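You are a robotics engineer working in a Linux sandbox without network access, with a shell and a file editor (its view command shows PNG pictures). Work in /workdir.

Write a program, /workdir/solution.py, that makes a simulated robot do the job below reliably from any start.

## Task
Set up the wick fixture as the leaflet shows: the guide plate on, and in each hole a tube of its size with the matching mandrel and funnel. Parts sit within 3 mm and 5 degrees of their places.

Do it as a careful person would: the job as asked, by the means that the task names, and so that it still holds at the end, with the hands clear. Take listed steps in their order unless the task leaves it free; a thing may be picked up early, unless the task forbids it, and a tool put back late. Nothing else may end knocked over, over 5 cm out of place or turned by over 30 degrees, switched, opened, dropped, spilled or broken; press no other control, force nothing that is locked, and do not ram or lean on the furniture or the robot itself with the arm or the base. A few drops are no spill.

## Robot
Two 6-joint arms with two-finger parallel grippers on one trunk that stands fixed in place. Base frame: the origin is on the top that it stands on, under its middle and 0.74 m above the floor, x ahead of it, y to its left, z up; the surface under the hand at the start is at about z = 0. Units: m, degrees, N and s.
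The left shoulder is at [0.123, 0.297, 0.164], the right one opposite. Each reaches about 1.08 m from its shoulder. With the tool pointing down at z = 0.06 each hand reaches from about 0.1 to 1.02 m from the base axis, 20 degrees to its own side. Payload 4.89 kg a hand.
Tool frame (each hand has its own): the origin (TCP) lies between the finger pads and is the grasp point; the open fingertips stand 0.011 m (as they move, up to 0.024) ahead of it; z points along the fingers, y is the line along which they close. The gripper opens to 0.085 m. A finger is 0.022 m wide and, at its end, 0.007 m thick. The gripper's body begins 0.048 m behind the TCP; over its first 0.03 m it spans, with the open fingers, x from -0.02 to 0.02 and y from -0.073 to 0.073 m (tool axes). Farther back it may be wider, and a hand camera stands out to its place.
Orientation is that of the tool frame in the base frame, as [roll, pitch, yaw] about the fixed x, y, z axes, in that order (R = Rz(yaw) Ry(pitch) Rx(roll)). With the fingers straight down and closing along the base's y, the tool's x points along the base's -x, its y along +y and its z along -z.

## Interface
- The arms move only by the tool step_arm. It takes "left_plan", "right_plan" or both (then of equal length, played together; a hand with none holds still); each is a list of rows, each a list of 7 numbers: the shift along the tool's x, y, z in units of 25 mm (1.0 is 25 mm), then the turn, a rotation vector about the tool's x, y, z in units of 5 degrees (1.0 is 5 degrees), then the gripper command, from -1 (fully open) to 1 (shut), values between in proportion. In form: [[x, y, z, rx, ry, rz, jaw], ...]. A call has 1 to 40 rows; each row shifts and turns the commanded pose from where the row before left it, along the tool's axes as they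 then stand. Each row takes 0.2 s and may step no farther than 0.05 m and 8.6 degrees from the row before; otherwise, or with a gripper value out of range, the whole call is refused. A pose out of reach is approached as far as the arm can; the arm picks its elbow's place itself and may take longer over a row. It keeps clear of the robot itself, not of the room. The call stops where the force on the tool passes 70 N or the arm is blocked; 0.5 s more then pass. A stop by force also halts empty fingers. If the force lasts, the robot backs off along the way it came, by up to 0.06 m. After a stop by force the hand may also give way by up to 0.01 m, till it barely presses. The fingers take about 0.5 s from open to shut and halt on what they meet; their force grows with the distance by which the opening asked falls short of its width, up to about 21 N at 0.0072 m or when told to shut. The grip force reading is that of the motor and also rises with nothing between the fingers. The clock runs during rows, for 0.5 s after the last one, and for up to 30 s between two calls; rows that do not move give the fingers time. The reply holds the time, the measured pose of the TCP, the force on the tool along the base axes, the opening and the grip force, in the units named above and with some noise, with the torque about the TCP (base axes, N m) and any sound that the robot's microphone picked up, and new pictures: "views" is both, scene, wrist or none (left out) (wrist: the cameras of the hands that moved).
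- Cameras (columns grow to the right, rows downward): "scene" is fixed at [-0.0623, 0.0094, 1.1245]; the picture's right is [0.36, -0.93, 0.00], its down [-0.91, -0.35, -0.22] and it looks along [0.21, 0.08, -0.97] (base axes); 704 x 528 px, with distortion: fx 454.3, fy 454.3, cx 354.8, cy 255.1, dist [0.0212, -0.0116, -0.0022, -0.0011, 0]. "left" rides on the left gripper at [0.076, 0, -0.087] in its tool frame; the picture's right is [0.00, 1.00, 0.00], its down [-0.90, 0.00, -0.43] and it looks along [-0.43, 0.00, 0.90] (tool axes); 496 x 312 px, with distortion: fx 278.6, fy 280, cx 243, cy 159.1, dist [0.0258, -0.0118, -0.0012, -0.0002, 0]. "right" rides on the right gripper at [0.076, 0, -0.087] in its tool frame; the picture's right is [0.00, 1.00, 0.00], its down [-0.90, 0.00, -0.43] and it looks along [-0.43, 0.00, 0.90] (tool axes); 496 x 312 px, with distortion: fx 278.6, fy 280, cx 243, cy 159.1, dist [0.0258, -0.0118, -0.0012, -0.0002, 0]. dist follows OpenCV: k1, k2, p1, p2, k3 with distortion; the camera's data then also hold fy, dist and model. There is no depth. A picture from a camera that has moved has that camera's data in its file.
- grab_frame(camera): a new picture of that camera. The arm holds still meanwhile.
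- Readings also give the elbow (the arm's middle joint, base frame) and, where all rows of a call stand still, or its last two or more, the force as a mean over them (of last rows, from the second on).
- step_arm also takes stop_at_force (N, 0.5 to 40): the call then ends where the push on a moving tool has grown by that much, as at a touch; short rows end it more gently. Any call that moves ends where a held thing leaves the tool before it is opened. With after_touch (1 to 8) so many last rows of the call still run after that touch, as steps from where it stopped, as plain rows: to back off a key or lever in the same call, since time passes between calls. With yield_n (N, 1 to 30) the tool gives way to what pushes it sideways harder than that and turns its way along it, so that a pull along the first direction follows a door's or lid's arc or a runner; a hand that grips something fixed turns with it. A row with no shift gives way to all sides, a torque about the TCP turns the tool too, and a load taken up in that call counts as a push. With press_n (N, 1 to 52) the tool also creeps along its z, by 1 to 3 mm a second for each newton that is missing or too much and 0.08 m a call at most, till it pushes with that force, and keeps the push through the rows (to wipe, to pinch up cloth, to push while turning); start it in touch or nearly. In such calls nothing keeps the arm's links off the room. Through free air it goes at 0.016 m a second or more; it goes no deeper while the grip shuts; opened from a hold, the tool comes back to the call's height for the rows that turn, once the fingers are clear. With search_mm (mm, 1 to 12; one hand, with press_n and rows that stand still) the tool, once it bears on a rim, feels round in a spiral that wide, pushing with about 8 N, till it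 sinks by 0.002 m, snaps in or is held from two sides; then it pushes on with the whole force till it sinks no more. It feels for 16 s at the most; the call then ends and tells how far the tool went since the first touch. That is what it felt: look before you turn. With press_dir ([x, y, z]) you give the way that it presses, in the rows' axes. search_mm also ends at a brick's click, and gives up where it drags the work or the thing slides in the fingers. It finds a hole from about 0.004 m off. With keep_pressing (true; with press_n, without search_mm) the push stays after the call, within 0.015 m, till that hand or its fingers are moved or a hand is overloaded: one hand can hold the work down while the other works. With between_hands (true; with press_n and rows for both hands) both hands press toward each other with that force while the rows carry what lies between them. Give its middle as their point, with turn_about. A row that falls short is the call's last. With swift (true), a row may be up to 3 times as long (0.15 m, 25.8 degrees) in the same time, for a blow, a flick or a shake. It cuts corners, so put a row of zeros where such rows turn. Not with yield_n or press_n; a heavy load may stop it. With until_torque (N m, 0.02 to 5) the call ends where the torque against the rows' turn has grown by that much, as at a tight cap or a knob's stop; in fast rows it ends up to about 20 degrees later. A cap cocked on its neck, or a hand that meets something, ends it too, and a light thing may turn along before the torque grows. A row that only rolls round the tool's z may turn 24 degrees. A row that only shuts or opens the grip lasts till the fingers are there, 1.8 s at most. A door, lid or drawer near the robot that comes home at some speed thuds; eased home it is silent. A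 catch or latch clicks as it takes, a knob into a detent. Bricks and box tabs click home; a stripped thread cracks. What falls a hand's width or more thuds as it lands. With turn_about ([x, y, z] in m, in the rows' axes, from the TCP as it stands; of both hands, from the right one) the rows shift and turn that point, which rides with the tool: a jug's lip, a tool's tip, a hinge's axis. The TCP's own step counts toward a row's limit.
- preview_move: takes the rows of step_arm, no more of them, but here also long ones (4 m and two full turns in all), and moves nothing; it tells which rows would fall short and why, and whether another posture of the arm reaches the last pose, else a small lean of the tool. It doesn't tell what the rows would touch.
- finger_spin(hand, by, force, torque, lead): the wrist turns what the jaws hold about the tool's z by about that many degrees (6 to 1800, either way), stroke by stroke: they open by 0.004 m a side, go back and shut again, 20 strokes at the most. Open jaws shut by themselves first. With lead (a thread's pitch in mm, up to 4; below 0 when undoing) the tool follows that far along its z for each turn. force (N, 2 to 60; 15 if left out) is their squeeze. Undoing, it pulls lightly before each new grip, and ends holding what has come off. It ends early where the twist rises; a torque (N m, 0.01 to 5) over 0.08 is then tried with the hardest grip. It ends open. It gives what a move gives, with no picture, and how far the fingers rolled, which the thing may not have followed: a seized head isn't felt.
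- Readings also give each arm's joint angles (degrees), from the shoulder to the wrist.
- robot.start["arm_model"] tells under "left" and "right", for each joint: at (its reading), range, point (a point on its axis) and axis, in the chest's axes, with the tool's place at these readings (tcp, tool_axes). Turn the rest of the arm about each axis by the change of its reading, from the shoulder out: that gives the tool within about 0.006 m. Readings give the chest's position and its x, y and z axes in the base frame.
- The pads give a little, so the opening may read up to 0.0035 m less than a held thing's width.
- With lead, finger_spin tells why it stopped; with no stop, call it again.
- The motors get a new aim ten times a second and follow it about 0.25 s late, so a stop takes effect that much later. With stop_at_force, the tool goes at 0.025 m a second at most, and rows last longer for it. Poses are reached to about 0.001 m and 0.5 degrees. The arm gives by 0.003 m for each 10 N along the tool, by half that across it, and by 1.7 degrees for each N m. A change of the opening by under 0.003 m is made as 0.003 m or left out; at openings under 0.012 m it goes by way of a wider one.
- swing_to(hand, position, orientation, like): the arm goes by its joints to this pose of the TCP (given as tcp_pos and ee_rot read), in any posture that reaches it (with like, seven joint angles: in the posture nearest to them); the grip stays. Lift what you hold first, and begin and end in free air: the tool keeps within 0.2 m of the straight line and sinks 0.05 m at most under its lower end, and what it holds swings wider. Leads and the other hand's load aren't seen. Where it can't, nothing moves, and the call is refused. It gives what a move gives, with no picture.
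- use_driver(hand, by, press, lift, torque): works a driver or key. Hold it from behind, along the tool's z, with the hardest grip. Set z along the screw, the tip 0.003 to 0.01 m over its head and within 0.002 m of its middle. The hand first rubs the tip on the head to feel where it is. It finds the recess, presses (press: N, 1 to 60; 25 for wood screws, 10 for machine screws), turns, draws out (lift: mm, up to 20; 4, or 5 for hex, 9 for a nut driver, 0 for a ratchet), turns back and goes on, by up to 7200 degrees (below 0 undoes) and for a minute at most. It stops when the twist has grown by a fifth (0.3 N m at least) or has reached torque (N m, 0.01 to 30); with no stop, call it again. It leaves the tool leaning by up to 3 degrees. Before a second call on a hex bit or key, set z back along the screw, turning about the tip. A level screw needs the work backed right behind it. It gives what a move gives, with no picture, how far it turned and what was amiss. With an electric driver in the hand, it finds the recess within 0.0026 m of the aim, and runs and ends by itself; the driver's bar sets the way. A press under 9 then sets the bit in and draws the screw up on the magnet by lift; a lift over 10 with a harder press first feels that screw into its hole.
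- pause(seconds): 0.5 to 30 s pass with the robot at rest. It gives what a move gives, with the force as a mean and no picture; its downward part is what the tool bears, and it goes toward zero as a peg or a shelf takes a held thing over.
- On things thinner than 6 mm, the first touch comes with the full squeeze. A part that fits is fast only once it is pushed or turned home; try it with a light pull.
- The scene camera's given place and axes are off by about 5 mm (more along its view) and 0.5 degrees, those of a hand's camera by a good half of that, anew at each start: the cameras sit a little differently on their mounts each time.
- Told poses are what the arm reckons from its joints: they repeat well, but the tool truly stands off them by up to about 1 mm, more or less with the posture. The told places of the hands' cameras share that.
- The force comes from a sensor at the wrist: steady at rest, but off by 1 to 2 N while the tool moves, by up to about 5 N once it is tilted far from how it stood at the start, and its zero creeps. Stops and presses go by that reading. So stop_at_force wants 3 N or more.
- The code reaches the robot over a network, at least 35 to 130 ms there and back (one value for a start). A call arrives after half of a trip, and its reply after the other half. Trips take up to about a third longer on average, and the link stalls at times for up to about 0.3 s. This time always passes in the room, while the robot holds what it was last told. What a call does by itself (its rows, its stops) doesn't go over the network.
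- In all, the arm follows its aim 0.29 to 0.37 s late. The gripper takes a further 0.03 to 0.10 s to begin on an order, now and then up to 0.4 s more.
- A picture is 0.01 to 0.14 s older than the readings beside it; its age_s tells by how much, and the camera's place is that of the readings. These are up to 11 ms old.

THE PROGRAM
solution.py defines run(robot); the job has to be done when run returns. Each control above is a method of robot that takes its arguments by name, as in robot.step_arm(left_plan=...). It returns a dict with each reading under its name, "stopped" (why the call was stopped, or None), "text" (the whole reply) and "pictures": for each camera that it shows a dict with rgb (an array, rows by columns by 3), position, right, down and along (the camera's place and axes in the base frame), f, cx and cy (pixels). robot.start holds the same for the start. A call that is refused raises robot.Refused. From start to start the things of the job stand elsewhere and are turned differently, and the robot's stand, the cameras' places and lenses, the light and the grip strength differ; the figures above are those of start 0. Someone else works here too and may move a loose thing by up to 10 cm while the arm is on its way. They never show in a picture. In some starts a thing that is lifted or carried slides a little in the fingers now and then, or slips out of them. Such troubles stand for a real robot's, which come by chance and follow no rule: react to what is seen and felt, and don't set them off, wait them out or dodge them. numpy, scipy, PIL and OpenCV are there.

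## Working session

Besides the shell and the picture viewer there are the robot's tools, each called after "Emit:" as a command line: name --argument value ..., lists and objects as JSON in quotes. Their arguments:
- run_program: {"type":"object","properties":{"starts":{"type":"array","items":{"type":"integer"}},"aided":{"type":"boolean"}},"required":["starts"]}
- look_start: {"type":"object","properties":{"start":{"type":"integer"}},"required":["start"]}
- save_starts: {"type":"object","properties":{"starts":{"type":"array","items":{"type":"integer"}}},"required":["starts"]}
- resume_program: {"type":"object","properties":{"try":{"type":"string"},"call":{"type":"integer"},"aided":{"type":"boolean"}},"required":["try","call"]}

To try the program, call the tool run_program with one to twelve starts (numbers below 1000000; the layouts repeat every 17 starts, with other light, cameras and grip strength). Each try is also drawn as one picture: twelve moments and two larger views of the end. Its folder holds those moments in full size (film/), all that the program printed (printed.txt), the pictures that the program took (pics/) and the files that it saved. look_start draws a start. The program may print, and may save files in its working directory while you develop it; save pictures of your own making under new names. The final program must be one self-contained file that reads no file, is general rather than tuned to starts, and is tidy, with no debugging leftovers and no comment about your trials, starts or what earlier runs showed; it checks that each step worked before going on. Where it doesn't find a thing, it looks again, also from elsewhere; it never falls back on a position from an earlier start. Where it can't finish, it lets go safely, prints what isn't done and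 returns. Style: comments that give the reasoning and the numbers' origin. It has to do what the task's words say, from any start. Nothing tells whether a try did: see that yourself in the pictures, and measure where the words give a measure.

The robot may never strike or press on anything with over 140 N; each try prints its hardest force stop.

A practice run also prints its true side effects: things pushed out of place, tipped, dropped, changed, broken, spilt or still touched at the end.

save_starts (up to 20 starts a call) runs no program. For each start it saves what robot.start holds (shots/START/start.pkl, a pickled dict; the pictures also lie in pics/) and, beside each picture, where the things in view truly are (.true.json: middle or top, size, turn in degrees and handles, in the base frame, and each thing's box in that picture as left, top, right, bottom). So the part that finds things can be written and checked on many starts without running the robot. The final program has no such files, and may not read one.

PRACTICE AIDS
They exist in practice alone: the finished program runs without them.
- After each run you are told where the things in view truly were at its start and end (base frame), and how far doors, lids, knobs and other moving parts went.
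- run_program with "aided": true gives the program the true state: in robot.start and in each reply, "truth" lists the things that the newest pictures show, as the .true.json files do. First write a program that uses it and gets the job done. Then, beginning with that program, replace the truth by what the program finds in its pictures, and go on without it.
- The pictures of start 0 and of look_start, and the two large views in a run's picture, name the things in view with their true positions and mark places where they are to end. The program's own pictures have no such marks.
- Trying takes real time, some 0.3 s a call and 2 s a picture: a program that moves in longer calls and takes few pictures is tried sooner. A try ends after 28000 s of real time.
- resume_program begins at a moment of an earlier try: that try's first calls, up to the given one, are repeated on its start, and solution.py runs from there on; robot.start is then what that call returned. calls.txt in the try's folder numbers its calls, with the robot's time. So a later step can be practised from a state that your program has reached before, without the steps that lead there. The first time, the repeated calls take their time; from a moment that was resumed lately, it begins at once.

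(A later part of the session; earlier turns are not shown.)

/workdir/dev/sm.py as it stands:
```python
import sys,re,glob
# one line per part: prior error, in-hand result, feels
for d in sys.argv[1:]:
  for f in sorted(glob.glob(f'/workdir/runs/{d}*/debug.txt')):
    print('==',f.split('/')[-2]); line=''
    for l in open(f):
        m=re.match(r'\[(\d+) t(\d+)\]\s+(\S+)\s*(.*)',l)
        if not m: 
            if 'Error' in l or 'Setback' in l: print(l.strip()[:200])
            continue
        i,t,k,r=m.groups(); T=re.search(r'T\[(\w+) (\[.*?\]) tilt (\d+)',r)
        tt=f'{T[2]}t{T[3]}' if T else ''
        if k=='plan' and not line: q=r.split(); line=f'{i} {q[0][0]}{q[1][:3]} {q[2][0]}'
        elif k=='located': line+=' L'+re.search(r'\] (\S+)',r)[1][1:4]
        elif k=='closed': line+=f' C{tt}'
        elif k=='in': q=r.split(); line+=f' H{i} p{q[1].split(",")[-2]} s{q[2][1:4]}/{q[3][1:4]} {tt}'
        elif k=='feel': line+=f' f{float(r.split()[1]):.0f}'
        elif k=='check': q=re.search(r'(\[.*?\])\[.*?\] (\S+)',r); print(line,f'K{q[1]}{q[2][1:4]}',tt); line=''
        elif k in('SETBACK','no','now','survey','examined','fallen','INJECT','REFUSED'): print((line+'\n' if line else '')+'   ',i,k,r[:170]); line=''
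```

View /workdir/runs/017_start39/film.png

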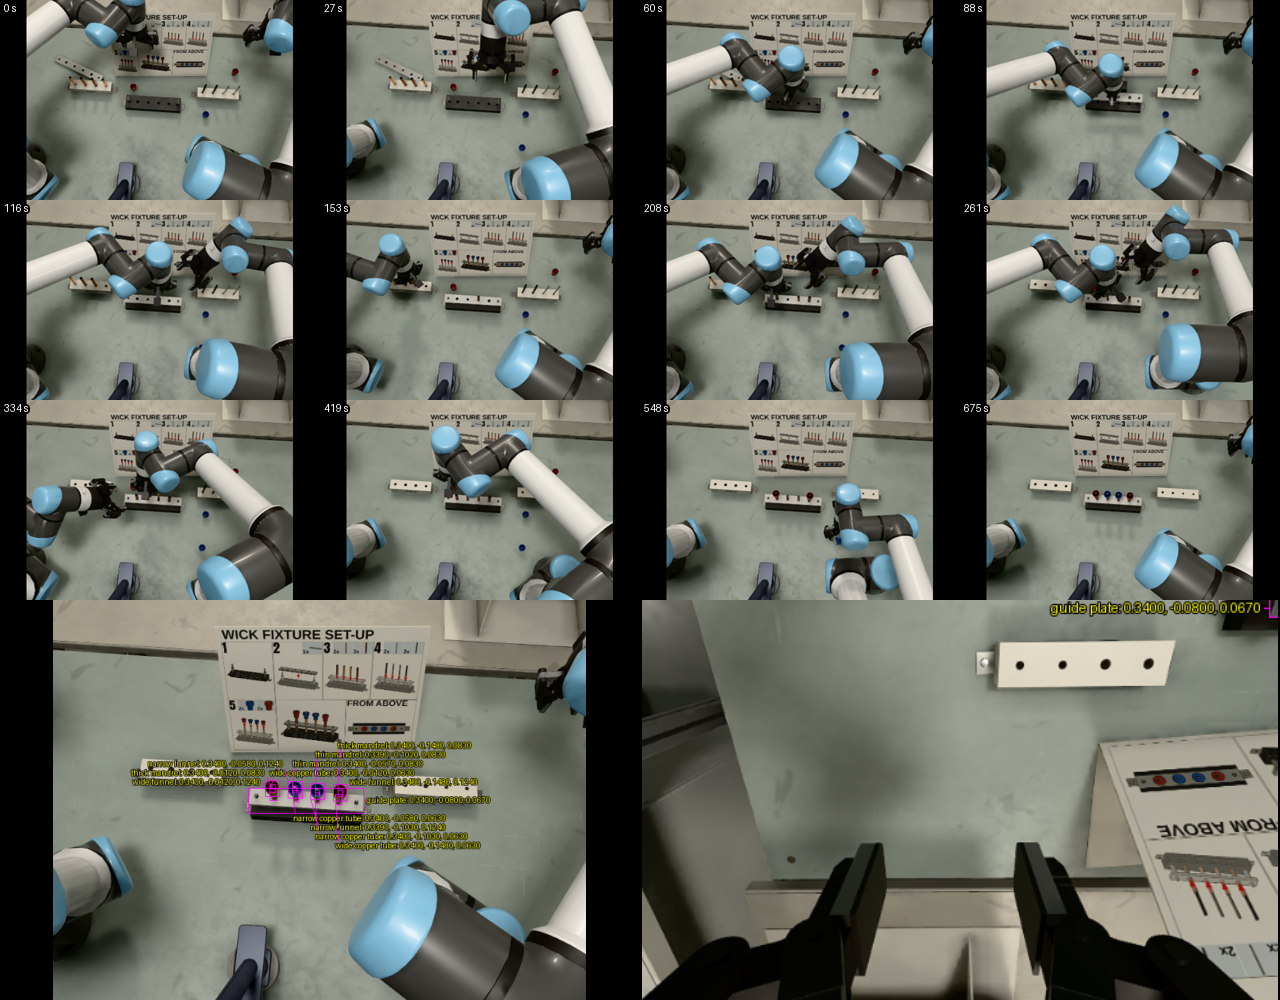

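Emit:
run_program --starts '[47,48,49,50,51,52,53,54,55,56,57,58]' --aided true

```text
start 47: the program ran to its end; ended at 617 s after 481 calls; force stops 0; side effects: none; picture: runs/018_start47/film.png
truly, at the start (base frame, m): guide plate middle [0.193, 0.368, 0.005], turned -72.0 degrees; wide copper tube middle [0.4, 0.372, 0.06], turned -90.0 degrees; thick mandrel middle [0.4, -0.143, 0.068], turned -90.0 degrees; wide funnel middle [0.291, -0.171, 0.016], turned 137.0 degrees; narrow copper tube middle [0.4, 0.417, 0.06], turned -90.0 degrees; thin mandrel middle [0.4, -0.234, 0.068], turned -90.0 degrees; narrow funnel middle [0.304, -0.282, 0.016], turned 140.0 degrees; narrow copper tube middle [0.4, 0.282, 0.06], turned -90.0 degrees; thin mandrel middle [0.401, -0.279, 0.068], turned -90.0 degrees; narrow funnel middle [0.228, -0.098, 0.016], turned 175.0 degrees; wide copper tube middle [0.4, 0.327, 0.06], turned -90.0 degrees; thick mandrel middle [0.4, -0.188, 0.068], turned -90.0 degrees; wide funnel middle [0.267, 0.056, 0.016], turned 45.0 degrees; wick leaflet middle [0.57, 0.052, 0.133], turned -84.0 degrees; starter kit leaflet middle [0.901, -0.45, 0.133], turned 90.0 degrees
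truly, at the end (base frame, m): guide plate middle [0.341, 0.07, 0.067], turned 90.0 degrees; wide copper tube middle [0.341, 0.137, 0.063], turned -45.0 degrees; thick mandrel middle [0.341, 0.138, 0.083], turned -90.0 degrees; wide funnel middle [0.341, 0.003, 0.124], turned 100.0 degrees; narrow copper tube middle [0.34, 0.093, 0.063], turned -45.0 degrees; thin mandrel middle [0.34, 0.093, 0.083], turned -31.0 degrees; narrow funnel middle [0.34, 0.047, 0.124], turned 81.0 degrees; narrow copper tube middle [0.34, 0.047, 0.063], turned -135.0 degrees; thin mandrel middle [0.34, 0.046, 0.083], turned -60.0 degrees; narrow funnel middle [0.34, 0.093, 0.124], turned 117.0 degrees; wide copper tube middle [0.341, 0.002, 0.063], turned -180.0 degrees; thick mandrel middle [0.341, 0.002, 0.082], turned -60.0 degrees; wide funnel middle [0.341, 0.137, 0.124], turned 89.0 degrees
narrow mandrel: the narrow mandrel does not look home
The fixture is set up.
calls 482 pics 124 sim 616.5 cpu 33

start 48: the program ran to its end; ended at 856 s after 593 calls; force stops 0; side effects: none; picture: runs/018_start48/film.png
truly, at the start (base frame, m): guide plate middle [0.198, 0.422, 0.005], turned -122.0 degrees; wide copper tube middle [0.35, 0.372, 0.06], turned -90.0 degrees; thick mandrel middle [0.35, -0.143, 0.068], turned -90.0 degrees; wide funnel middle [0.272, -0.162, 0.016], turned 19.0 degrees; narrow copper tube middle [0.35, 0.417, 0.06], turned -90.0 degrees; thin mandrel middle [0.35, -0.234, 0.068], turned -90.0 degrees; narrow copper tube middle [0.35, 0.282, 0.06], turned -90.0 degrees; thin mandrel middle [0.351, -0.278, 0.068], turned -90.0 degrees; narrow funnel middle [0.19, -0.231, 0.016], turned -153.0 degrees; wide copper tube middle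 [0.35, 0.327, 0.06], turned -90.0 degrees; thick mandrel middle [0.35, -0.188, 0.068], turned -90.0 degrees; wide funnel middle [0.137, 0.087, 0.016], turned 119.0 degrees; wick leaflet middle [0.54, 0.017, 0.133], turned -90.0 degrees; starter kit leaflet middle [0.851, -0.45, 0.133], turned 90.0 degrees
truly, at the end (base frame, m): guide plate middle [0.29, 0.07, 0.067], turned -90.0 degrees; wide copper tube middle [0.29, 0.137, 0.063], turned -43.0 degrees; thick mandrel middle [0.289, 0.138, 0.082], turned -88.0 degrees; wide funnel middle [0.29, 0.138, 0.124], turned 64.0 degrees; narrow copper tube middle [0.29, 0.093, 0.063], turned -29.0 degrees; thin mandrel middle [0.29, 0.093, 0.083], turned -59.0 degrees; narrow funnel middle [0.29, 0.047, 0.124], turned 155.0 degrees; narrow copper tube middle [0.29, 0.047, 0.063], turned -135.0 degrees; thin mandrel middle [0.289, 0.047, 0.083], turned -59.0 degrees; narrow funnel middle [0.29, 0.093, 0.124], turned -92.0 degrees; wide copper tube middle [0.29, 0.003, 0.063], turned -90.0 degrees; thick mandrel middle [0.289, 0.003, 0.082], turned -60.0 degrees; wide funnel middle [0.289, 0.003, 0.124], turned 164.0 degrees
guide plate: the left arm finds no clear way
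guide plate: stopped in row 6 (left hand): the held thing left the tool; the commanded pose is now the measured one
guide plate: stopped in row 5 (left hand): the held thing left the tool; the commanded pose is now the measured one
The fixture is set up.
calls 594 pics 147 sim 856.1 cpu 40

start 49: the program ran to its end; ended at 541 s after 416 calls; force stops 0; side effects: none; picture: runs/018_start49/film.png
truly, at the start (base frame, m): guide plate middle [0.154, 0.123, 0.005], turned 127.0 degrees; wide copper tube middle [0.35, 0.272, 0.06], turned -90.0 degrees; thick mandrel middle [0.35, -0.243, 0.068], turned -90.0 degrees; wide funnel middle [0.405, -0.13, 0.016], turned 103.0 degrees; narrow copper tube middle [0.35, 0.317, 0.06], turned -90.0 degrees; thin mandrel middle [0.35, -0.334, 0.068], turned -90.0 degrees; narrow funnel middle [0.353, -0.453, 0.016], turned -115.0 degrees; narrow copper tube middle [0.35, 0.182, 0.06], turned -90.0 degrees; thin mandrel middle [0.351, -0.378, 0.068], turned -90.0 degrees; narrow funnel middle [0.279, -0.247, 0.016], turned 145.0 degrees; wide copper tube middle [0.35, 0.227, 0.06], turned -90.0 degrees; thick mandrel middle [0.35, -0.288, 0.068], turned -90.0 degrees; wide funnel middle [0.153, -0.105, 0.016], turned 61.0 degrees; wick leaflet middle [0.541, -0.039, 0.133], turned -89.0 degrees; starter kit leaflet middle [0.851, -0.55, 0.133], turned 90.0 degrees
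truly, at the end (base frame, m): guide plate middle [0.29, -0.03, 0.067], turned -90.0 degrees; wide copper tube middle [0.29, 0.038, 0.063], turned -135.0 degrees; thick mandrel middle [0.29, 0.037, 0.082], turned -90.0 degrees; wide funnel middle [0.29, 0.037, 0.124], turned 117.0 degrees; narrow copper tube middle [0.29, -0.007, 0.063], turned -45.0 degrees; thin mandrel middle [0.29, -0.007, 0.083], turned -120.0 degrees; narrow funnel middle [0.29, -0.053, 0.124], turned -54.0 degrees; narrow copper tube middle [0.29, -0.053, 0.063], turned -134.0 degrees; thin mandrel middle [0.289, -0.053, 0.083], turned -119.0 degrees; narrow funnel middle [0.29, -0.007, 0.124], turned -155.0 degrees; wide copper tube middle [0.29, -0.098, 0.063], turned 2.0 degrees; thick mandrel middle [0.289, -0.098, 0.082], turned -120.0 degrees; wide funnel middle [0.289, -0.098, 0.124], turned 106.0 degrees
The fixture is set up.
calls 417 pics 109 sim 541.2 cpu 29

start 50: the program ran to its end; ended at 540 s after 422 calls; force stops 0; side effects: none; picture: runs/018_start50/film.png
truly, at the start (base frame, m): guide plate middle [0.072, 0.177, 0.005], turned 168.0 degrees; wide copper tube middle [0.35, 0.322, 0.06], turned -90.0 degrees; thick mandrel middle [0.35, -0.193, 0.068], turned -90.0 degrees; wide funnel middle [0.363, -0.054, 0.016], turned -49.0 degrees; narrow copper tube middle [0.35, 0.367, 0.06], turned -90.0 degrees; thin mandrel middle [0.35, -0.284, 0.068], turned -90.0 degrees; narrow funnel middle [0.191, 0.065, 0.016], turned -173.0 degrees; narrow copper tube middle [0.35, 0.232, 0.06], turned -90.0 degrees; thin mandrel middle [0.351, -0.328, 0.068], turned -90.0 degrees; narrow funnel middle [0.281, -0.317, 0.016], turned -80.0 degrees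; wide copper tube middle [0.35, 0.277, 0.06], turned -90.0 degrees; thick mandrel middle [0.35, -0.238, 0.068], turned -90.0 degrees; wide funnel middle [0.114, 0.008, 0.016], turned 85.0 degrees; wick leaflet middle [0.52, 0.084, 0.133], turned -94.0 degrees; starter kit leaflet middle [0.851, -0.5, 0.133], turned 90.0 degrees
truly, at the end (base frame, m): guide plate middle [0.29, 0.02, 0.067], turned 90.0 degrees; wide copper tube middle [0.29, 0.087, 0.063], turned -135.0 degrees; thick mandrel middle [0.289, 0.087, 0.083], turned -90.0 degrees; wide funnel middle [0.29, 0.087, 0.124], turned -139.0 degrees; narrow copper tube middle [0.29, 0.043, 0.063], turned -135.0 degrees; thin mandrel middle [0.291, 0.043, 0.083], turned -60.0 degrees; narrow funnel middle [0.29, -0.003, 0.124], turned 124.0 degrees; narrow copper tube middle [0.29, -0.002, 0.063], turned -135.0 degrees; thin mandrel middle [0.29, -0.003, 0.083], turned -71.0 degrees; narrow funnel middle [0.29, 0.042, 0.124], turned -140.0 degrees; wide copper tube middle [0.29, -0.047, 0.063], turned 1.0 degrees; thick mandrel middle [0.291, -0.047, 0.083], turned -119.0 degrees; wide funnel middle [0.291, -0.047, 0.124], turned 55.0 degrees
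The fixture is set up.
calls 423 pics 109 sim 539.8 cpu 29

start 51: the program ran to its end; ended at 601 s after 443 calls; force stops 0; side effects: none; picture: runs/018_start51/film.png
truly, at the start (base frame, m): guide plate middle [0.229, 0.442, 0.005], turned 104.0 degrees; wide copper tube middle [0.4, 0.473, 0.06], turned -90.0 degrees; thick mandrel middle [0.4, -0.042, 0.068], turned -90.0 degrees; wide funnel middle [0.26, 0.162, 0.016], turned 50.0 degrees; narrow copper tube middle [0.4, 0.517, 0.06], turned -90.0 degrees; thin mandrel middle [0.4, -0.134, 0.068], turned -90.0 degrees; narrow funnel middle [0.247, 0.22, 0.016], turned 139.0 degrees; narrow copper tube middle [0.4, 0.382, 0.06], turned -90.0 degrees; thin mandrel middle [0.401, -0.178, 0.068], turned -90.0 degrees; narrow funnel middle [0.091, -0.213, 0.016], turned 26.0 degrees; wide copper tube middle [0.4, 0.428, 0.06], turned -90.0 degrees; thick mandrel middle [0.4, -0.087, 0.068], turned -90.0 degrees; wide funnel middle [0.326, -0.076, 0.016], turned 112.0 degrees; wick leaflet middle [0.567, 0.169, 0.133], turned -83.0 degrees
truly, at the end (base frame, m): guide plate middle [0.34, 0.17, 0.067], turned -90.0 degrees; wide copper tube middle [0.34, 0.238, 0.063], turned -45.0 degrees; thick mandrel middle [0.341, 0.238, 0.082], turned -90.0 degrees; wide funnel middle [0.34, 0.103, 0.124], turned 5.0 degrees; narrow copper tube middle [0.34, 0.192, 0.063], turned -45.0 degrees; thin mandrel middle [0.34, 0.192, 0.083], turned -75.0 degrees; narrow funnel middle [0.341, 0.192, 0.124], turned -154.0 degrees; narrow copper tube middle [0.34, 0.148, 0.063], turned -135.0 degrees; thin mandrel middle [0.34, 0.148, 0.083], turned -119.0 degrees; narrow funnel middle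 [0.34, 0.148, 0.124], turned 131.0 degrees; wide copper tube middle [0.34, 0.103, 0.063], turned -89.0 degrees; thick mandrel middle [0.34, 0.102, 0.082], turned -75.0 degrees; wide funnel middle [0.34, 0.238, 0.124], turned 154.0 degrees; wick leaflet middle [0.567, 0.169, 0.133], turned -83.0 degrees
The fixture is set up.
calls 444 pics 110 sim 600.6 cpu 30

start 52: the program ran to its end; ended at 563 s after 427 calls; force stops 0; side effects: none; picture: runs/018_start52/film.png
truly, at the start (base frame, m): guide plate middle [0.173, 0.247, 0.005], turned 133.0 degrees; wide copper tube middle [0.4, 0.272, 0.06], turned -90.0 degrees; thick mandrel middle [0.4, -0.243, 0.068], turned -90.0 degrees; wide funnel middle [0.256, 0.042, 0.016], turned 47.0 degrees; narrow copper tube middle [0.4, 0.317, 0.06], turned -90.0 degrees; thin mandrel middle [0.4, -0.334, 0.068], turned -90.0 degrees; narrow funnel middle [0.204, -0.263, 0.016], turned -136.0 degrees; narrow copper tube middle [0.4, 0.182, 0.06], turned -90.0 degrees; thin mandrel middle [0.401, -0.379, 0.068], turned -90.0 degrees; narrow funnel middle [0.321, -0.408, 0.016], turned 20.0 degrees; wide copper tube middle [0.4, 0.227, 0.06], turned -90.0 degrees; thick mandrel middle [0.4, -0.288, 0.068], turned -90.0 degrees; wide funnel middle [0.579, -0.28, 0.016], turned -96.0 degrees; wick leaflet middle [0.573, 0.029, 0.133], turned -86.0 degrees
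truly, at the end (base frame, m): guide plate middle [0.34, -0.03, 0.067], turned -90.0 degrees; wide copper tube middle [0.34, 0.037, 0.063], turned -135.0 degrees; thick mandrel middle [0.34, 0.037, 0.083], turned -90.0 degrees; wide funnel middle [0.34, 0.037, 0.124], turned 91.0 degrees; narrow copper tube middle [0.34, -0.007, 0.063], turned -44.0 degrees; thin mandrel middle [0.34, -0.007, 0.083], turned -60.0 degrees; narrow funnel middle [0.34, -0.007, 0.124], turned -88.0 degrees; narrow copper tube middle [0.34, -0.053, 0.063], turned -135.0 degrees; thin mandrel middle [0.339, -0.053, 0.083], turned -60.0 degrees; narrow funnel middle [0.34, -0.053, 0.124], turned 80.0 degrees; wide copper tube middle [0.34, -0.098, 0.063], turned 0.0 degrees; thick mandrel middle [0.339, -0.098, 0.082], turned -60.0 degrees; wide funnel middle [0.339, -0.098, 0.124], turned -52.0 degrees
The fixture is set up.
calls 428 pics 109 sim 562.8 cpu 30

start 53: the program ran to its end; ended at 580 s after 430 calls; force stops 0; side effects: none; picture: runs/018_start53/film.png
truly, at the start (base frame, m): guide plate middle [0.084, 0.185, 0.005], turned 77.0 degrees; wide copper tube middle [0.3, 0.323, 0.06], turned -90.0 degrees; thick mandrel middle [0.3, -0.192, 0.068], turned -90.0 degrees; narrow copper tube middle [0.3, 0.367, 0.06], turned -90.0 degrees; thin mandrel middle [0.3, -0.284, 0.068], turned -90.0 degrees; narrow funnel middle [0.07, -0.048, 0.016], turned 49.0 degrees; narrow copper tube middle [0.3, 0.232, 0.06], turned -90.0 degrees; thin mandrel middle [0.301, -0.328, 0.068], turned -90.0 degrees; narrow funnel middle [0.441, -0.255, 0.016], turned 2.0 degrees; wide copper tube middle [0.3, 0.278, 0.06], turned -90.0 degrees; thick mandrel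 middle [0.3, -0.237, 0.068], turned -90.0 degrees; wide funnel middle [0.362, 0.09, 0.016], turned -138.0 degrees; wick leaflet middle [0.494, 0.02, 0.133], turned -90.0 degrees; starter kit leaflet middle [0.801, -0.5, 0.133], turned 90.0 degrees
truly, at the end (base frame, m): guide plate middle [0.24, 0.02, 0.067], turned 90.0 degrees; wide copper tube middle [0.24, 0.088, 0.063], turned -45.0 degrees; thick mandrel middle [0.239, 0.089, 0.083], turned -90.0 degrees; wide funnel middle [0.24, -0.047, 0.124], turned -21.0 degrees; narrow copper tube middle [0.24, 0.043, 0.063], turned -135.0 degrees; thin mandrel middle [0.239, 0.044, 0.083], turned -105.0 degrees; narrow funnel middle [0.24, -0.003, 0.124], turned -131.0 degrees; narrow copper tube middle [0.24, -0.003, 0.063], turned -135.0 degrees; thin mandrel middle [0.24, -0.003, 0.083], turned -60.0 degrees; narrow funnel middle [0.239, 0.043, 0.124], turned 31.0 degrees; wide copper tube middle [0.24, -0.047, 0.063], turned 0.0 degrees; thick mandrel middle [0.239, -0.047, 0.083], turned -90.0 degrees; wide funnel middle [0.239, 0.089, 0.124], turned -94.0 degrees
The fixture is set up.
calls 431 pics 109 sim 579.6 cpu 29

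start 54: the program ran to its end; ended at 554 s after 433 calls; force stops 0; side effects: none; picture: runs/018_start54/film.png
truly, at the start (base frame, m): guide plate middle [0.052, 0.216, 0.005], turned 63.0 degrees; wide copper tube middle [0.35, 0.223, 0.06], turned -90.0 degrees; thick mandrel middle [0.35, -0.292, 0.068], turned -90.0 degrees; wide funnel middle [0.382, -0.162, 0.016], turned -44.0 degrees; narrow copper tube middle [0.35, 0.267, 0.06], turned -90.0 degrees; thin mandrel middle [0.35, -0.384, 0.068], turned -90.0 degrees; narrow funnel middle [0.097, -0.295, 0.016], turned -16.0 degrees; narrow copper tube middle [0.35, 0.132, 0.06], turned -90.0 degrees; thin mandrel middle [0.351, -0.428, 0.068], turned -90.0 degrees; narrow funnel middle [0.04, -0.181, 0.016], turned -19.0 degrees; wide copper tube middle [0.35, 0.178, 0.06], turned -90.0 degrees; thick mandrel middle [0.35, -0.337, 0.068], turned -90.0 degrees; wide funnel middle [0.159, -0.06, 0.016], turned 175.0 degrees; wick leaflet middle [0.533, 0.01, 0.133], turned -90.0 degrees
truly, at the end (base frame, m): guide plate middle [0.29, -0.08, 0.067], turned 90.0 degrees; wide copper tube middle [0.29, -0.012, 0.063], turned -135.0 degrees; thick mandrel middle [0.289, -0.012, 0.083], turned -90.0 degrees; wide funnel middle [0.29, -0.147, 0.124], turned -28.0 degrees; narrow copper tube middle [0.29, -0.058, 0.063], turned -135.0 degrees; thin mandrel middle [0.289, -0.058, 0.083], turned -60.0 degrees; narrow funnel middle [0.29, -0.102, 0.124], turned 13.0 degrees; narrow copper tube middle [0.29, -0.102, 0.063], turned -135.0 degrees; thin mandrel middle [0.289, -0.102, 0.083], turned -59.0 degrees; narrow funnel middle [0.289, -0.058, 0.124], turned 41.0 degrees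; wide copper tube middle [0.29, -0.148, 0.063], turned -90.0 degrees; thick mandrel middle [0.289, -0.147, 0.082], turned -90.0 degrees; wide funnel middle [0.29, -0.012, 0.124], turned -137.0 degrees
The fixture is set up.
calls 434 pics 109 sim 554.2 cpu 30

start 55: the program ran to its end; ended at 570 s after 428 calls; force stops 0; side effects: none; picture: runs/018_start55/film.png
truly, at the start (base frame, m): guide plate middle [0.209, 0.321, 0.005], turned -83.0 degrees; wide copper tube middle [0.35, 0.373, 0.06], turned -90.0 degrees; thick mandrel middle [0.35, -0.142, 0.068], turned -90.0 degrees; wide funnel middle [0.264, -0.258, 0.016], turned -156.0 degrees; narrow copper tube middle [0.35, 0.417, 0.06], turned -90.0 degrees; thin mandrel middle [0.35, -0.234, 0.068], turned -90.0 degrees; narrow funnel middle [0.103, 0.117, 0.016], turned 60.0 degrees; narrow copper tube middle [0.35, 0.282, 0.06], turned -90.0 degrees; thin mandrel middle [0.351, -0.278, 0.068], turned -90.0 degrees; narrow funnel middle [0.31, -0.362, 0.016], turned 70.0 degrees; wide copper tube middle [0.35, 0.328, 0.06], turned -90.0 degrees; thick mandrel middle [0.35, -0.187, 0.068], turned -90.0 degrees; wide funnel middle [0.215, 0.013, 0.016], turned 120.0 degrees; wick leaflet middle [0.518, 0.079, 0.133], turned -95.0 degrees
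truly, at the end (base frame, m): guide plate middle [0.29, 0.07, 0.067], turned -90.0 degrees; wide copper tube middle [0.29, 0.138, 0.063], turned -45.0 degrees; thick mandrel middle [0.289, 0.138, 0.082], turned -90.0 degrees; wide funnel middle [0.289, 0.138, 0.124], turned 160.0 degrees; narrow copper tube middle [0.29, 0.093, 0.063], turned -45.0 degrees; thin mandrel middle [0.289, 0.094, 0.083], turned -120.0 degrees; narrow funnel middle [0.29, 0.049, 0.124], turned 121.0 degrees; narrow copper tube middle [0.29, 0.048, 0.063], turned -135.0 degrees; thin mandrel middle [0.29, 0.048, 0.083], turned -119.0 degrees; narrow funnel middle [0.29, 0.093, 0.124], turned 11.0 degrees; wide copper tube middle [0.29, 0.002, 0.063], turned 180.0 degrees; thick mandrel middle [0.29, 0.002, 0.083], turned -120.0 degrees; wide funnel middle [0.29, 0.003, 0.124], turned 163.0 degrees
The fixture is set up.
calls 429 pics 109 sim 570.4 cpu 31

start 56: the program ran to its end; ended at 4374 s after 1506 calls; force stops 0; side effects: none; picture: runs/018_start56/film.png
truly, at the start (base frame, m): guide plate middle [0.49, 0.275, 0.005], turned 67.0 degrees; wide copper tube middle [0.4, 0.222, 0.06], turned -90.0 degrees; thick mandrel middle [0.4, -0.293, 0.068], turned -90.0 degrees; wide funnel middle [0.515, -0.442, 0.016], turned 10.0 degrees; narrow copper tube middle [0.4, 0.267, 0.06], turned -90.0 degrees; thin mandrel middle [0.4, -0.384, 0.068], turned -90.0 degrees; narrow copper tube middle [0.4, 0.132, 0.06], turned -90.0 degrees; thin mandrel middle [0.401, -0.429, 0.068], turned -90.0 degrees; narrow funnel middle [0.303, -0.309, 0.016], turned 162.0 degrees; wide copper tube middle [0.4, 0.177, 0.06], turned -90.0 degrees; thick mandrel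 middle [0.4, -0.338, 0.068], turned -90.0 degrees; wide funnel middle [0.41, 0.014, 0.016], turned 40.0 degrees; wick leaflet middle [0.576, -0.099, 0.133], turned -86.0 degrees; starter kit leaflet middle [0.901, -0.6, 0.133], turned 90.0 degrees
truly, at the end (base frame, m): guide plate middle [0.347, -0.081, 0.035], turned -108.0 degrees; wide copper tube middle [0.4, 0.224, 0.06], turned 91.0 degrees; thick mandrel middle [0.4, -0.293, 0.068], turned -90.0 degrees; wide funnel middle [0.515, -0.442, 0.016], turned 10.0 degrees; narrow copper tube middle [0.57, 0.227, 0.005], turned -118.0 degrees; thin mandrel middle [0.4, -0.384, 0.068], turned -90.0 degrees; narrow copper tube middle [0.34, -0.102, 0.063], turned -153.0 degrees; thin mandrel middle [0.401, -0.429, 0.068], turned -90.0 degrees; narrow funnel middle [0.303, -0.309, 0.016], turned 162.0 degrees; wide copper tube middle [0.399, 0.178, 0.06], turned 1.0 degrees; thick mandrel middle [0.4, -0.338, 0.068], turned -90.0 degrees; wide funnel middle [0.413, 0.013, 0.016], turned 40.0 degrees
wide tube: the wide tube does not go home
wide tube: the wide tube does not go home
wide tube: the wide tube does not go home
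wide tube: the wide tube does not go home
wide tube: the wide tube does not go home
wide tube: the wide tube does not go home
wide tube: the wide tube does not go home
wide tube: the wide tube does not go home
wide tube: the wide tube does not go home
wide tube: the wide tube does not go home
wide tube: the wide tube does not go home
wide tube: the wide tube does not go home
narrow tube: the narrow tube does not go home
narrow tube: the narrow tube does not go home
solution.py:1354: UserWarning: Gimbal lock detected. Setting third angle to zero since it is not possible to uniquely determine all angles.
  return find_fallen_rods(views, self.first_views, part.shape, 3)[:3]
narrow tube: the narrow tube does not go home
narrow tube: the narrow tube does not go home
narrow tube: stopped in row 5 (left hand): the held thing left the tool; the commanded pose is now the measured one
narrow tube: the narrow tube has moved
Not in place: wide tube, wide tube, narrow tube, wide mandrel, wide mandrel, wide mandrel, wide mandrel, wide funnel, wide funnel, narrow funnel, narrow funnel
calls 1507 pics 258 sim 4374.2 cpu 122

start 57: the program ran to its end; ended at 687 s after 537 calls; force stops 0; side effects: none; picture: runs/018_start57/film.png
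truly, at the start (base frame, m): guide plate middle [0.188, 0.098, 0.005], turned -97.0 degrees; wide copper tube middle [0.35, 0.272, 0.06], turned -90.0 degrees; thick mandrel middle [0.35, -0.243, 0.068], turned -90.0 degrees; wide funnel middle [0.127, -0.104, 0.016], turned -38.0 degrees; thin mandrel middle [0.35, -0.334, 0.068], turned -90.0 degrees; narrow funnel middle [0.196, -0.096, 0.016], turned -33.0 degrees; narrow copper tube middle [0.35, 0.182, 0.06], turned -90.0 degrees; thin mandrel middle [0.351, -0.378, 0.068], turned -90.0 degrees; narrow funnel middle [0.249, -0.223, 0.016], turned -24.0 degrees; wide copper tube middle [0.35, 0.227, 0.06], turned -90.0 degrees; thick mandrel middle [0.35, -0.288, 0.068], turned -90.0 degrees; wide funnel middle [0.106, 0.009, 0.016], turned -107.0 degrees; wick leaflet middle [0.503, -0.071, 0.133], turned -96.0 degrees; starter kit leaflet middle [0.851, -0.55, 0.133], turned 90.0 degrees
truly, at the end (base frame, m): guide plate middle [0.29, -0.03, 0.067], turned -90.0 degrees; wide copper tube middle [0.29, 0.038, 0.063], turned -135.0 degrees; thick mandrel middle [0.29, 0.038, 0.083], turned -90.0 degrees; wide funnel middle [0.291, 0.038, 0.124], turned -82.0 degrees; narrow copper tube middle [0.29, -0.007, 0.063], turned -45.0 degrees; thin mandrel middle [0.29, -0.007, 0.083], turned -75.0 degrees; narrow funnel middle [0.29, -0.007, 0.124], turned -94.0 degrees; narrow copper tube middle [0.29, -0.052, 0.063], turned -135.0 degrees; thin mandrel middle [0.29, -0.052, 0.083], turned -90.0 degrees; narrow funnel middle [0.29, -0.052, 0.124], turned 36.0 degrees; wide copper tube middle [0.29, -0.097, 0.063], turned -89.0 degrees; thick mandrel middle [0.29, -0.098, 0.083], turned -90.0 degrees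; wide funnel middle [0.29, -0.098, 0.124], turned -138.0 degrees
narrow mandrel: the narrow mandrel does not look home
narrow mandrel: the narrow mandrel does not stay still in the fingers
narrow mandrel: stopped in row 5 (right hand): the held thing left the tool; the commanded pose is now the measured one
The fixture is set up.
calls 538 pics 137 sim 686.5 cpu 39

start 58: the program ran to its end; ended at 553 s after 424 calls; force stops 0; side effects: none; picture: runs/018_start58/film.png
truly, at the start (base frame, m): guide plate middle [0.142, 0.224, 0.005], turned 165.0 degrees; wide copper tube middle [0.4, 0.323, 0.06], turned -90.0 degrees; thick mandrel middle [0.4, -0.192, 0.068], turned -90.0 degrees; wide funnel middle [0.319, -0.234, 0.016], turned -177.0 degrees; narrow copper tube middle [0.4, 0.367, 0.06], turned -90.0 degrees; thin mandrel middle [0.4, -0.284, 0.068], turned -90.0 degrees; narrow funnel middle [0.401, -0.009, 0.016], turned 65.0 degrees; narrow copper tube middle [0.4, 0.232, 0.06], turned -90.0 degrees; thin mandrel middle [0.401, -0.328, 0.068], turned -90.0 degrees; narrow funnel middle [0.416, -0.443, 0.016], turned 32.0 degrees; wide copper tube middle [0.4, 0.278, 0.06], turned -90.0 degrees; thick mandrel middle [0.4, -0.237, 0.068], turned -90.0 degrees; wide funnel middle [0.108, -0.04, 0.016], turned -141.0 degrees; wick leaflet middle [0.55, 0.129, 0.133], turned -87.0 degrees
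truly, at the end (base frame, m): guide plate middle [0.34, 0.02, 0.067], turned 90.0 degrees; wide copper tube middle [0.34, 0.087, 0.063], turned -135.0 degrees; thick mandrel middle [0.339, 0.086, 0.083], turned -90.0 degrees; wide funnel middle [0.34, 0.087, 0.124], turned -135.0 degrees; narrow copper tube middle [0.34, 0.043, 0.063], turned -134.0 degrees; thin mandrel middle [0.34, 0.043, 0.083], turned -128.0 degrees; narrow funnel middle [0.34, 0.043, 0.124], turned 4.0 degrees; narrow copper tube middle [0.34, -0.002, 0.063], turned -135.0 degrees; thin mandrel middle [0.34, -0.003, 0.083], turned -90.0 degrees; narrow funnel middle [0.34, -0.002, 0.124], turned -26.0 degrees; wide copper tube middle [0.34, -0.048, 0.063], turned -90.0 degrees; thick mandrel middle [0.341, -0.049, 0.083], turned -90.0 degrees; wide funnel middle [0.341, -0.049, 0.124], turned 172.0 degrees
The fixture is set up.
calls 425 pics 109 sim 552.8 cpu 31
```

```bash
cd /workdir && head -60 runs/018_start56/debug.txt | cut -c1-220
```

```text
[30 t25] leaflet [475.0,-106.0,0.0][3.0,0.0,0.0] 0.8501
[30 t25] block [337.0,-82.0,30.0][89.0,-0.0,0.0] 0.5881
[48 t42] calibrated right 6 [339.6,-78.6,30.1][90.1,-0.0,-0.0] 0.9727 [0.9,3.0,4.0][-0.1,0.3,-0.4]
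[68 t62] calibrated left 6 [339.9,-79.5,30.1][90.2,-0.0,-0.0] 0.942 [-0.9,-0.3,-0.9][0.0,0.2,-0.2]
[68 t62] racks [0.7477,0.5799,0.0159,0.0129,0.01,0.0067] [400.0,200.0,40.0][89.0,-0.0,0.0] [400.0,-358.0,40.0][90.0,-0.0,0.0] [0.21943777799606323, 0.031305886805057526]
[68 t62] plate [490.7,276.9,10.0][68.0,-0.0,0.0] [0.69, 0.42, 0.24]
[68 t62] funnel True [0.517,-0.439] 0.4439
[68 t62] funnel True [0.412,0.017] 0.3409
[68 t62] funnel False [0.154,-0.295] 0.4791
[68 t62] funnel False [0.298,-0.307] 0.3852
[68 t62] plan guide plate left 3.376 [0.4907,0.2769,0.0254] [68.0,-0.0,0.0]
[72 t71]   located guide plate [490.2,275.8,10.0][67.8,-0.0,-0.0] 0.8025 T[guide [0.2,0.8,0.0] tilt 0 yaw 67.0]
[72 t71] plan guide plate left 3.373 [0.4902,0.2758,0.0254] [67.7666,-0.0,0.0]
[75 t73]   located guide plate [490.1,275.8,10.1][67.8,-0.0,-0.0] 0.7869 T[guide [0.1,0.8,0.1] tilt 0 yaw 67.0]
[75 t73]   located guide plate [490.1,275.8,10.1][67.8,-0.0,-0.0] 0.8169 T[guide [0.2,0.8,0.1] tilt 0 yaw 67.0]
[78 t78] gripped 0.0358 [-0.3,0.1,0.8] [0.1509,0.2859,0.4306]
[79 t78]   closed T[guide [0.2,0.8,0.1] tilt 0 yaw 68.0]
[84 t88]   in hand [1.7,0.5,-1.0][-0.0,-0.1,-0.0] 0.6006 0.6005 opening 0.0358 1 T[guide [0.1,0.0,1.5] tilt 0 yaw -90.0]
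[84 t88]   error [1.4,-1.2,-45.4][0.1,0.2,0.1]
[86 t92]   feel False 1.132 [0.2356,-0.9781] [-0.3,-0.4,-1.9] 0.0358
[89 t94] check guide plate [-0.8,-0.1,1.6][0.0,-0.2,-0.0] 0.8447 T[guide [-0.0,0.7,1.7] tilt 0 yaw -90.0]
[89 t94] plan wide tube left 0.8976 [0.3988,0.1325,0.112] [-45.0,0.0,-0.0]
[93 t98]   located wide tube [400.0,132.2,5.0][90.2,0.0,0.0] 0.8627 T[narrow [-0.0,0.2,0.0] tilt 0 yaw -90.0]
[93 t98] plan wide tube left 0.8682 [0.4,0.1322,0.112] [45.0,0.0,0.0]
[96 t102]   located wide tube [400.5,132.7,5.0][90.3,0.0,0.0] 0.8485 T[narrow [0.5,0.7,0.0] tilt 0 yaw -90.0]
[96 t102]   located wide tube [400.3,132.5,5.0][90.3,0.0,0.0] 0.8718 T[narrow [0.3,0.5,0.0] tilt 0 yaw -90.0]
[99 t107] gripped 0.0099 [-0.2,0.0,1.2] [-0.1053,-0.1441,0.0818]
[100 t107]   closed T[narrow [0.2,0.7,0.0] tilt 0 yaw -90.0]
[107 t115]   in hand [-0.3,0.9,-1.9][-0.0,0.1,-0.4] 0.6257 0.6272 opening 0.0099 2 T[narrow [0.0,0.7,1.4] tilt 0 yaw -135.0]
[107 t115]   seat [339.7,-101.6,8.1][90.2,-0.0,-0.0] 0.7931 [-0.2907,0.3726]
[107 t115]   error [-0.7,-0.7,-85.3][-0.0,0.1,-0.3]
[109 t119]   feel False 53.58 [0.7633,-0.7542] [-0.3,0.1,1.4] 0.0099
[109 t119] STOPPED stopped in row 2 (left hand): it sank and bears again, or is held from two sides; the commanded pose is now the measured one
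[111 t128]   feel False 10.88 [0.3633,0.4458] [-0.4,-0.6,-0.1] 0.0099
[113 t147]   feel False 0.5757 [0.0633,-1.7542] [2.9,0.0,-0.2] 0.0099
[118 t151] check narrow tube [0.1,0.1,0.9][-0.0,0.1,-0.2] 0.8458 T[narrow [-0.3,0.1,1.0] tilt 0 yaw -135.0]
[118 t151] plan wide tube left 1.766 [0.3996,0.1775,0.112] [-45.0,0.0,-0.0]
[126 t162]   located wide tube [400.1,177.9,5.0][90.2,0.0,-0.0] 0.8905 T[wide [0.1,0.9,0.0] tilt 0 yaw -90.0]
[126 t162] plan wide tube left 1.798 [0.4001,0.1779,0.112] [45.0,0.0,0.0]
[129 t165]   located wide tube [400.4,177.8,5.0][90.3,-0.0,0.0] 0.8682 T[wide [0.4,0.8,0.0] tilt 0 yaw -90.0]
[129 t165]   located wide tube [400.3,177.8,5.0][90.3,0.0,0.0] 0.8759 T[wide [0.3,0.8,0.0] tilt 0 yaw -90.0]
[132 t170] gripped 0.0122 [0.1,-0.8,1.0] [-0.3889,-0.0224,-0.8265]
[133 t170]   closed T[wide [1.0,0.1,0.0] tilt 0 yaw -90.0]
[141 t181]   in hand [0.1,0.2,-1.3][-0.0,-0.3,-0.4] 0.6754 0.676 opening 0.0122 2 T[wide [-0.2,0.2,1.7] tilt 0 yaw -90.0]
[141 t181]   seat [339.0,-146.4,8.1][90.2,-0.0,-0.0] 0.707 [-1.1011,0.6119]
[141 t181]   error [-1.2,0.3,-85.6][-0.0,0.6,-0.2]
[143 t185]   feel False 52.98 [-0.1868,-0.4317] [-0.5,-0.5,0.8] 0.0122
[143 t185] STOPPED stopped in row 2 (left hand): it sank and bears again, or is held from two sides; the commanded pose is now the measured one
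[145 t194]   feel False 10.68 [1.4132,-1.3317] [-0.4,-0.4,1.2] 0.0122
[147 t213]   feel False 10.18 [1.2132,-0.7317] [-1.2,-1.9,0.6] 0.0122
[149 t231]   feel False 9.584 [1.3132,-2.1317] [2.0,-2.2,-0.2] 0.0122
[151 t249]   feel False 8.884 [3.1132,-2.1317] [1.7,-4.4,0.6] 0.0122
[153 t268]   feel False 8.184 [3.0132,-3.6317] [1.7,-1.4,1.2] 0.0122
[153 t268] STOPPED stopped in row 2 (left hand): it sank and bears again, or is held from two sides; the commanded pose is now the measured one
[155 t275]   feel False 8.084 [3.0132,-2.5317] [-0.8,-1.3,0.6] 0.0122
[164 t303]   in hand [0.6,-0.4,-3.5][-0.0,1.9,0.4] 0.7159 0.715 opening 0.0122 2 T[wide [-0.5,0.9,2.2] tilt 2 yaw -177.0]
[164 t303]   seat [339.8,-146.8,8.1][90.2,-0.0,-0.0] 0.2216 [-0.3661,0.1659]
[164 t303]   error [6.3,-3.3,-87.9][0.0,-1.9,-0.9]
[166 t308]   feel False 33.35 [0.0619,-0.5789] [-0.4,-0.2,0.5] 0.0122
[168 t326]   feel False 32.95 [0.5619,2.3211] [-0.6,-0.6,0.9] 0.0122
```

```bash
cd /workdir && python dev/sm.py 018_start48 | head -40; python dev/sm.py 018_start57 | sed -n 6,22p;  python dev/sm.py 018_start47 | sed -n 6,14p
```

```text
== 018_start48
69 gpla l L.82
    74 no way left 0 False
    75 no way left 0.025 False
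    76 no way left 0.05 False
    76 SETBACK guide plate the left arm finds no clear way T[guide [0.1,0.2,0.0] tilt 0 yaw -122.0]
    87 examined guide plate [198.4,422.5,10.1][57.6,-0.0,-0.0] 0.006916 0.6829 3 T[guide [0.4,0.5,0.1] tilt 0 yaw -122.0]
87 gpla l L.87 L.84 L.86 C[-0.3,0.8,0.1]t0
    101 SETBACK guide plate stopped in row 6 (left hand): the held thing left the tool; the commanded pose is now the measured one T[guide [-65.7,-86.9,0.1] tilt 0 yaw -105.0]
    112 examined guide plate [196.5,423.2,10.1][58.8,0.0,-0.0] 0.0134 0.04257 3 T[guide [-67.5,-85.8,0.1] tilt 0 yaw -105.0]
    145 no way left 0 False
    151 examined guide plate [264.1,509.7,10.1][74.7,-0.0,-0.0] 0.005395 0.7708 3 T[guide [0.1,0.7,0.1] tilt 0 yaw -105.0]
151 gpla l L.94 L.84 L.92 C[0.7,0.6,0.2]t0
    165 SETBACK guide plate stopped in row 5 (left hand): the held thing left the tool; the commanded pose is now the measured one T[guide [-28.6,36.7,0.2] tilt 0 yaw -102.0]
    176 examined guide plate [263.3,508.1,10.2][77.7,-0.0,-0.0] 0.009843 0.155 3 T[guide [-29.7,35.1,0.2] tilt 0 yaw -102.0]
    213 examined guide plate [293.0,473.0,10.1][77.6,-0.0,0.0] 0.004113 0.8174 3 T[guide [-0.0,0.0,0.1] tilt 0 yaw -102.0]
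213 gpla l L.92 L.88 L.86 C[-0.1,1.2,0.2]t0 H228 p0.2 s.49/.49 [1.0,0.1,1.4]t0 f1 K[0.3,0.3,1.6].87 [0.7,-0.3,1.7]t0
233 wtub l L.93 L.89 L.91 C[0.9,0.5,0.0]t0 H251 p0.1 s.61/.61 [-0.6,-1.1,1.5]t0 f53 f11 f1 K[0.5,0.3,0.5].75 [0.3,-0.5,0.6]t0
262 wtub l L.90 L.89 L.88 C[0.2,0.3,0.0]t0 H282 p0.3 s.69/.69 [0.7,-0.1,0.9]t0 f53 f11 f1 K[0.7,-0.7,0.6].84 [1.5,0.6,0.7]t1
293 wtub l L.89 L.84 L.86 C[1.1,-0.1,0.0]t0 H313 p0.3 s.59/.59 [0.5,-0.5,0.9]t0 f53 f1 K[-0.0,-0.7,0.5].80 [0.5,-0.2,0.6]t0
322 wtub l L.83 L.87 L.84 C[1.0,1.0,0.0]t0 H342 p0.3 s.69/.69 [0.3,-0.2,1.4]t0 f53 f11 f10 f0 K[-0.1,0.1,0.9].85 [0.8,-0.3,1.0]t0
355 wman r L.70 L.72 L.70 C[-0.8,0.6,-0.5]t2 H378 p1.3 s.55/.59 [0.4,0.3,2.4]t2 f1 K[0.0,0.0,-0.0].53 [1.5,0.7,0.0]t0
385 wman r L.73 L.82 L.75 C[0.2,0.0,-0.5]t1 H407 p0.4 s.58/.58 [0.1,-0.4,1.6]t1 f1 K[0.0,-0.9,-0.5].54 [0.3,-0.4,-0.4]t0
415 wman r L.8 L.84 L.83 C[0.9,0.4,-0.5]t0 H435 p-0.5 s.67/.68 [1.1,0.4,2.1]t0 f2 K[0.9,0.6,-0.1].41 [1.3,0.3,-0.0]t0
441 wman r L.88 L.95 L.91 C[0.6,-0.4,-0.5]t0 H461 p0.1 s.59/.59 [-0.0,-0.4,1.9]t0 f1 K[1.8,-0.2,-0.4].49 [0.8,0.3,-0.4]t0
469 wfun l L.69 L.68 L.63 C[1.0,-0.8,-0.0]t0 H491 p-0.0 s.71/.71 [0.7,-0.6,0.7]t0 f1 K[0.9,0.3,0.9].78 [1.5,-0.1,1.0]t0
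497 wfun r L.66 L.61 L.60 C[2.2,0.2,-0.0]t0 H520 p0.6 s.60/.61 [0.0,-0.1,0.8]t0 f11 f1 K[0.6,0.7,1.8].78 [0.7,0.2,1.8]t1
529 nfun r L.70
    536 no way right 0 False
 L.69 L.68 C[-0.0,0.7,0.1]t0 H550 p-0.9 s.72/.72 [0.2,0.3,2.0]t0 f29 f12 f2 K[-0.1,0.4,2.2].75 [0.1,-0.6,2.3]t0
561 nfun r L.67 L.56 L.59 C[1.0,-0.7,-0.0]t0 H582 p-1.2 s.72/.72 [0.1,-0.2,2.1]t0 f2 K[-0.2,-0.3,2.6].72 [0.8,-0.6,2.6]t0
179 wtub l L.81 L.92 L.87 C[1.0,-0.5,0.0]t0 H201 p-0.5 s.66/.66 [0.1,-1.0,0.8]t0 f1 K[0.9,-0.4,0.4].82 [1.1,0.3,0.4]t0
207 wman r L.62 L.83 L.74 C[-0.3,0.4,-0.5]t1 H228 p1.8 s.47/.47 [-0.9,0.4,3.5]t1 f3 K[1.0,0.2,4.9].64 [-0.7,0.1,4.9]t0
    234 SETBACK narrow mandrel the narrow mandrel does not look home T[thin [-0.4,-1.0,-0.0] tilt 0 yaw -90.0]
 K[0.9,-0.8,0.1].36 [0.3,-0.2,0.0]t0
    247 examined narrow mandrel [291.4,-52.1,20.5][90.1,-0.1,-0.1] 0.1261 0.3662 3 T[thin [0.3,-0.2,0.0] tilt 0 yaw -90.0]
247 wman r L.77 L.81 L.79 C[0.8,0.1,-0.5]t0 H265 p1.8 s.51/.49 [-1.4,-0.0,0.7]t0 H271 p-19.5 s.44/.51 [24.5,-0.6,11.5]t2 H274 p-1.5 s.58/.55 [0.8,-0.6,1.8]t2 H280 p1.8 s.50/.43 [-2.8,0.4,1.5]t1 H286 p-20.7 s.46/.57 [25.3,0.4,10.5]t2 H289 p-1.7 s.57/.57 [0.5,-0.1,1.5]t2 f-0
    299 SETBACK narrow mandrel the narrow mandrel does not stay still in the fingers T[thin [3.6,0.3,-0.6] tilt 2 yaw -90.0]
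    310 examined narrow mandrel [351.8,-333.0,4.9][89.8,0.3,-0.2] 0.3555 0.6026 3 T[thin [3.6,0.3,-0.6] tilt 2 yaw -90.0]
310 nman r L.76 L.75 L.78 C[1.7,-0.9,-0.5]t1
    322 SETBACK narrow mandrel stopped in row 5 (right hand): the held thing left the tool; the commanded pose is now the measured one T[thin [2.8,-2.7,0.5] tilt 4 yaw -89.0]
    333 examined narrow mandrel [350.8,-332.7,5.0][90.1,0.0,-0.0] 0.002393 0.5699 3 T[thin [2.8,-2.7,0.5] tilt 4 yaw -89.0]
333 nman r L.79 L.85 L.79 C[2.7,-0.1,-0.5]t3 H351 p-2.7 s.52/.59 [0.8,-0.6,1.5]t3 H354 p-2.5 s.47/.57 [0.8,-0.6,1.3]t3 H360 p-0.0 s.58/.58 [0.7,-0.9,1.4]t1 f1 K[0.8,0.1,-0.5].59 [0.4,-0.3,-0.5]t0
367 wman r L.78 L.78 L.78 C[0.5,-0.3,-0.5]t0 H387 p-0.2 s.54/.54 [-0.8,-0.0,2.7]t0 f2 K[-0.2,0.3,-2.0].40 [0.0,-0.4,-2.1]t0
395 wman r L.91 L.92 L.92 C[0.5,0.6,-0.5]t0 H415 p0.4 s.58/.58 [0.2,-0.7,1.9]t0 f1 K[0.2,0.7,0.0].44 [0.1,-0.6,-0.0]t0
422 wfun l L.58 L.46 L.70 C[0.1,-0.5,-0.0]t0 H444 p-1.2 s.76/.76 [0.4,-0.3,1.3]t0 f1 K[0.2,-0.2,1.6].79 [0.3,-0.4,1.7]t0
450 wfun r L.73 L.63 L.63 C[0.7,0.2,-0.0]t0 H472 p0.2 s.70/.70 [0.9,-0.1,0.3]t0 f1 K[0.4,-1.3,1.6].76 [0.7,-0.6,1.6]t0
478 nfun r L.53 L.66 L.62 C[1.3,0.0,-0.0]t0 H498 p0.2 s.69/.69 [-0.1,-0.5,1.7]t0 f2 K[-0.0,0.4,1.8].74 [0.2,-1.0,1.7]t0
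178 wtub l L.85 L.92 L.88 C[-0.2,-0.5,0.0]t0 H198 p0.7 s.72/.72 [-0.6,0.2,-0.8]t0 f52 f9 f-0 K[0.8,-0.0,-0.2].89 [-0.3,-0.4,-0.1]t0
208 wman r L.87 L.97 L.92 C[-1.3,0.3,-0.5]t2 H229 p2.3 s.58/.56 [-0.5,-0.7,1.4]t2 H232 p2.2 s.62/.60 [-0.5,-0.7,1.4]t2 f1 K[-0.0,0.0,-0.5].53 [0.4,-0.7,-0.3]t0
239 wman r L.78 L.93 L.85 C[-0.1,0.2,-0.5]t1 H260 p1.4 s.53/.53 [-0.2,-0.6,0.8]t1 f1 K[-0.9,1.0,4.4].32 [-0.6,-0.5,4.6]t0
    267 SETBACK narrow mandrel the narrow mandrel does not look home T[thin [0.4,0.2,0.2] tilt 0 yaw -60.0]
 K[0.1,-0.0,-0.4].28 [0.4,0.5,-0.2]t0
    279 examined narrow mandrel [340.4,91.3,20.3][90.2,0.1,-0.1] 0.1465 0.2871 3 T[thin [0.4,0.5,-0.2] tilt 0 yaw -60.0]
    288 examined narrow mandrel [340.4,91.2,20.7][90.2,0.0,-0.0] 0.002613 0.4839 3 T[thin [0.4,0.2,0.2] tilt 0 yaw -60.0]
288 nman l C[0.2,-0.1,0.2]t0 H307 p-0.6 s.41/.41 [-0.2,-0.5,1.8]t0 f1 K[1.1,-0.1,-1.2].36 [-0.0,0.2,-1.1]t0
315 wman r L.82 L.92 L.86 C[-0.0,-0.6,-0.5]t0 H336 p0.4 s.52/.56 [-0.8,-0.9,1.8]t0 f1 K[-1.0,-0.9,-3.8].50 [0.4,-1.8,-3.6]t0
```

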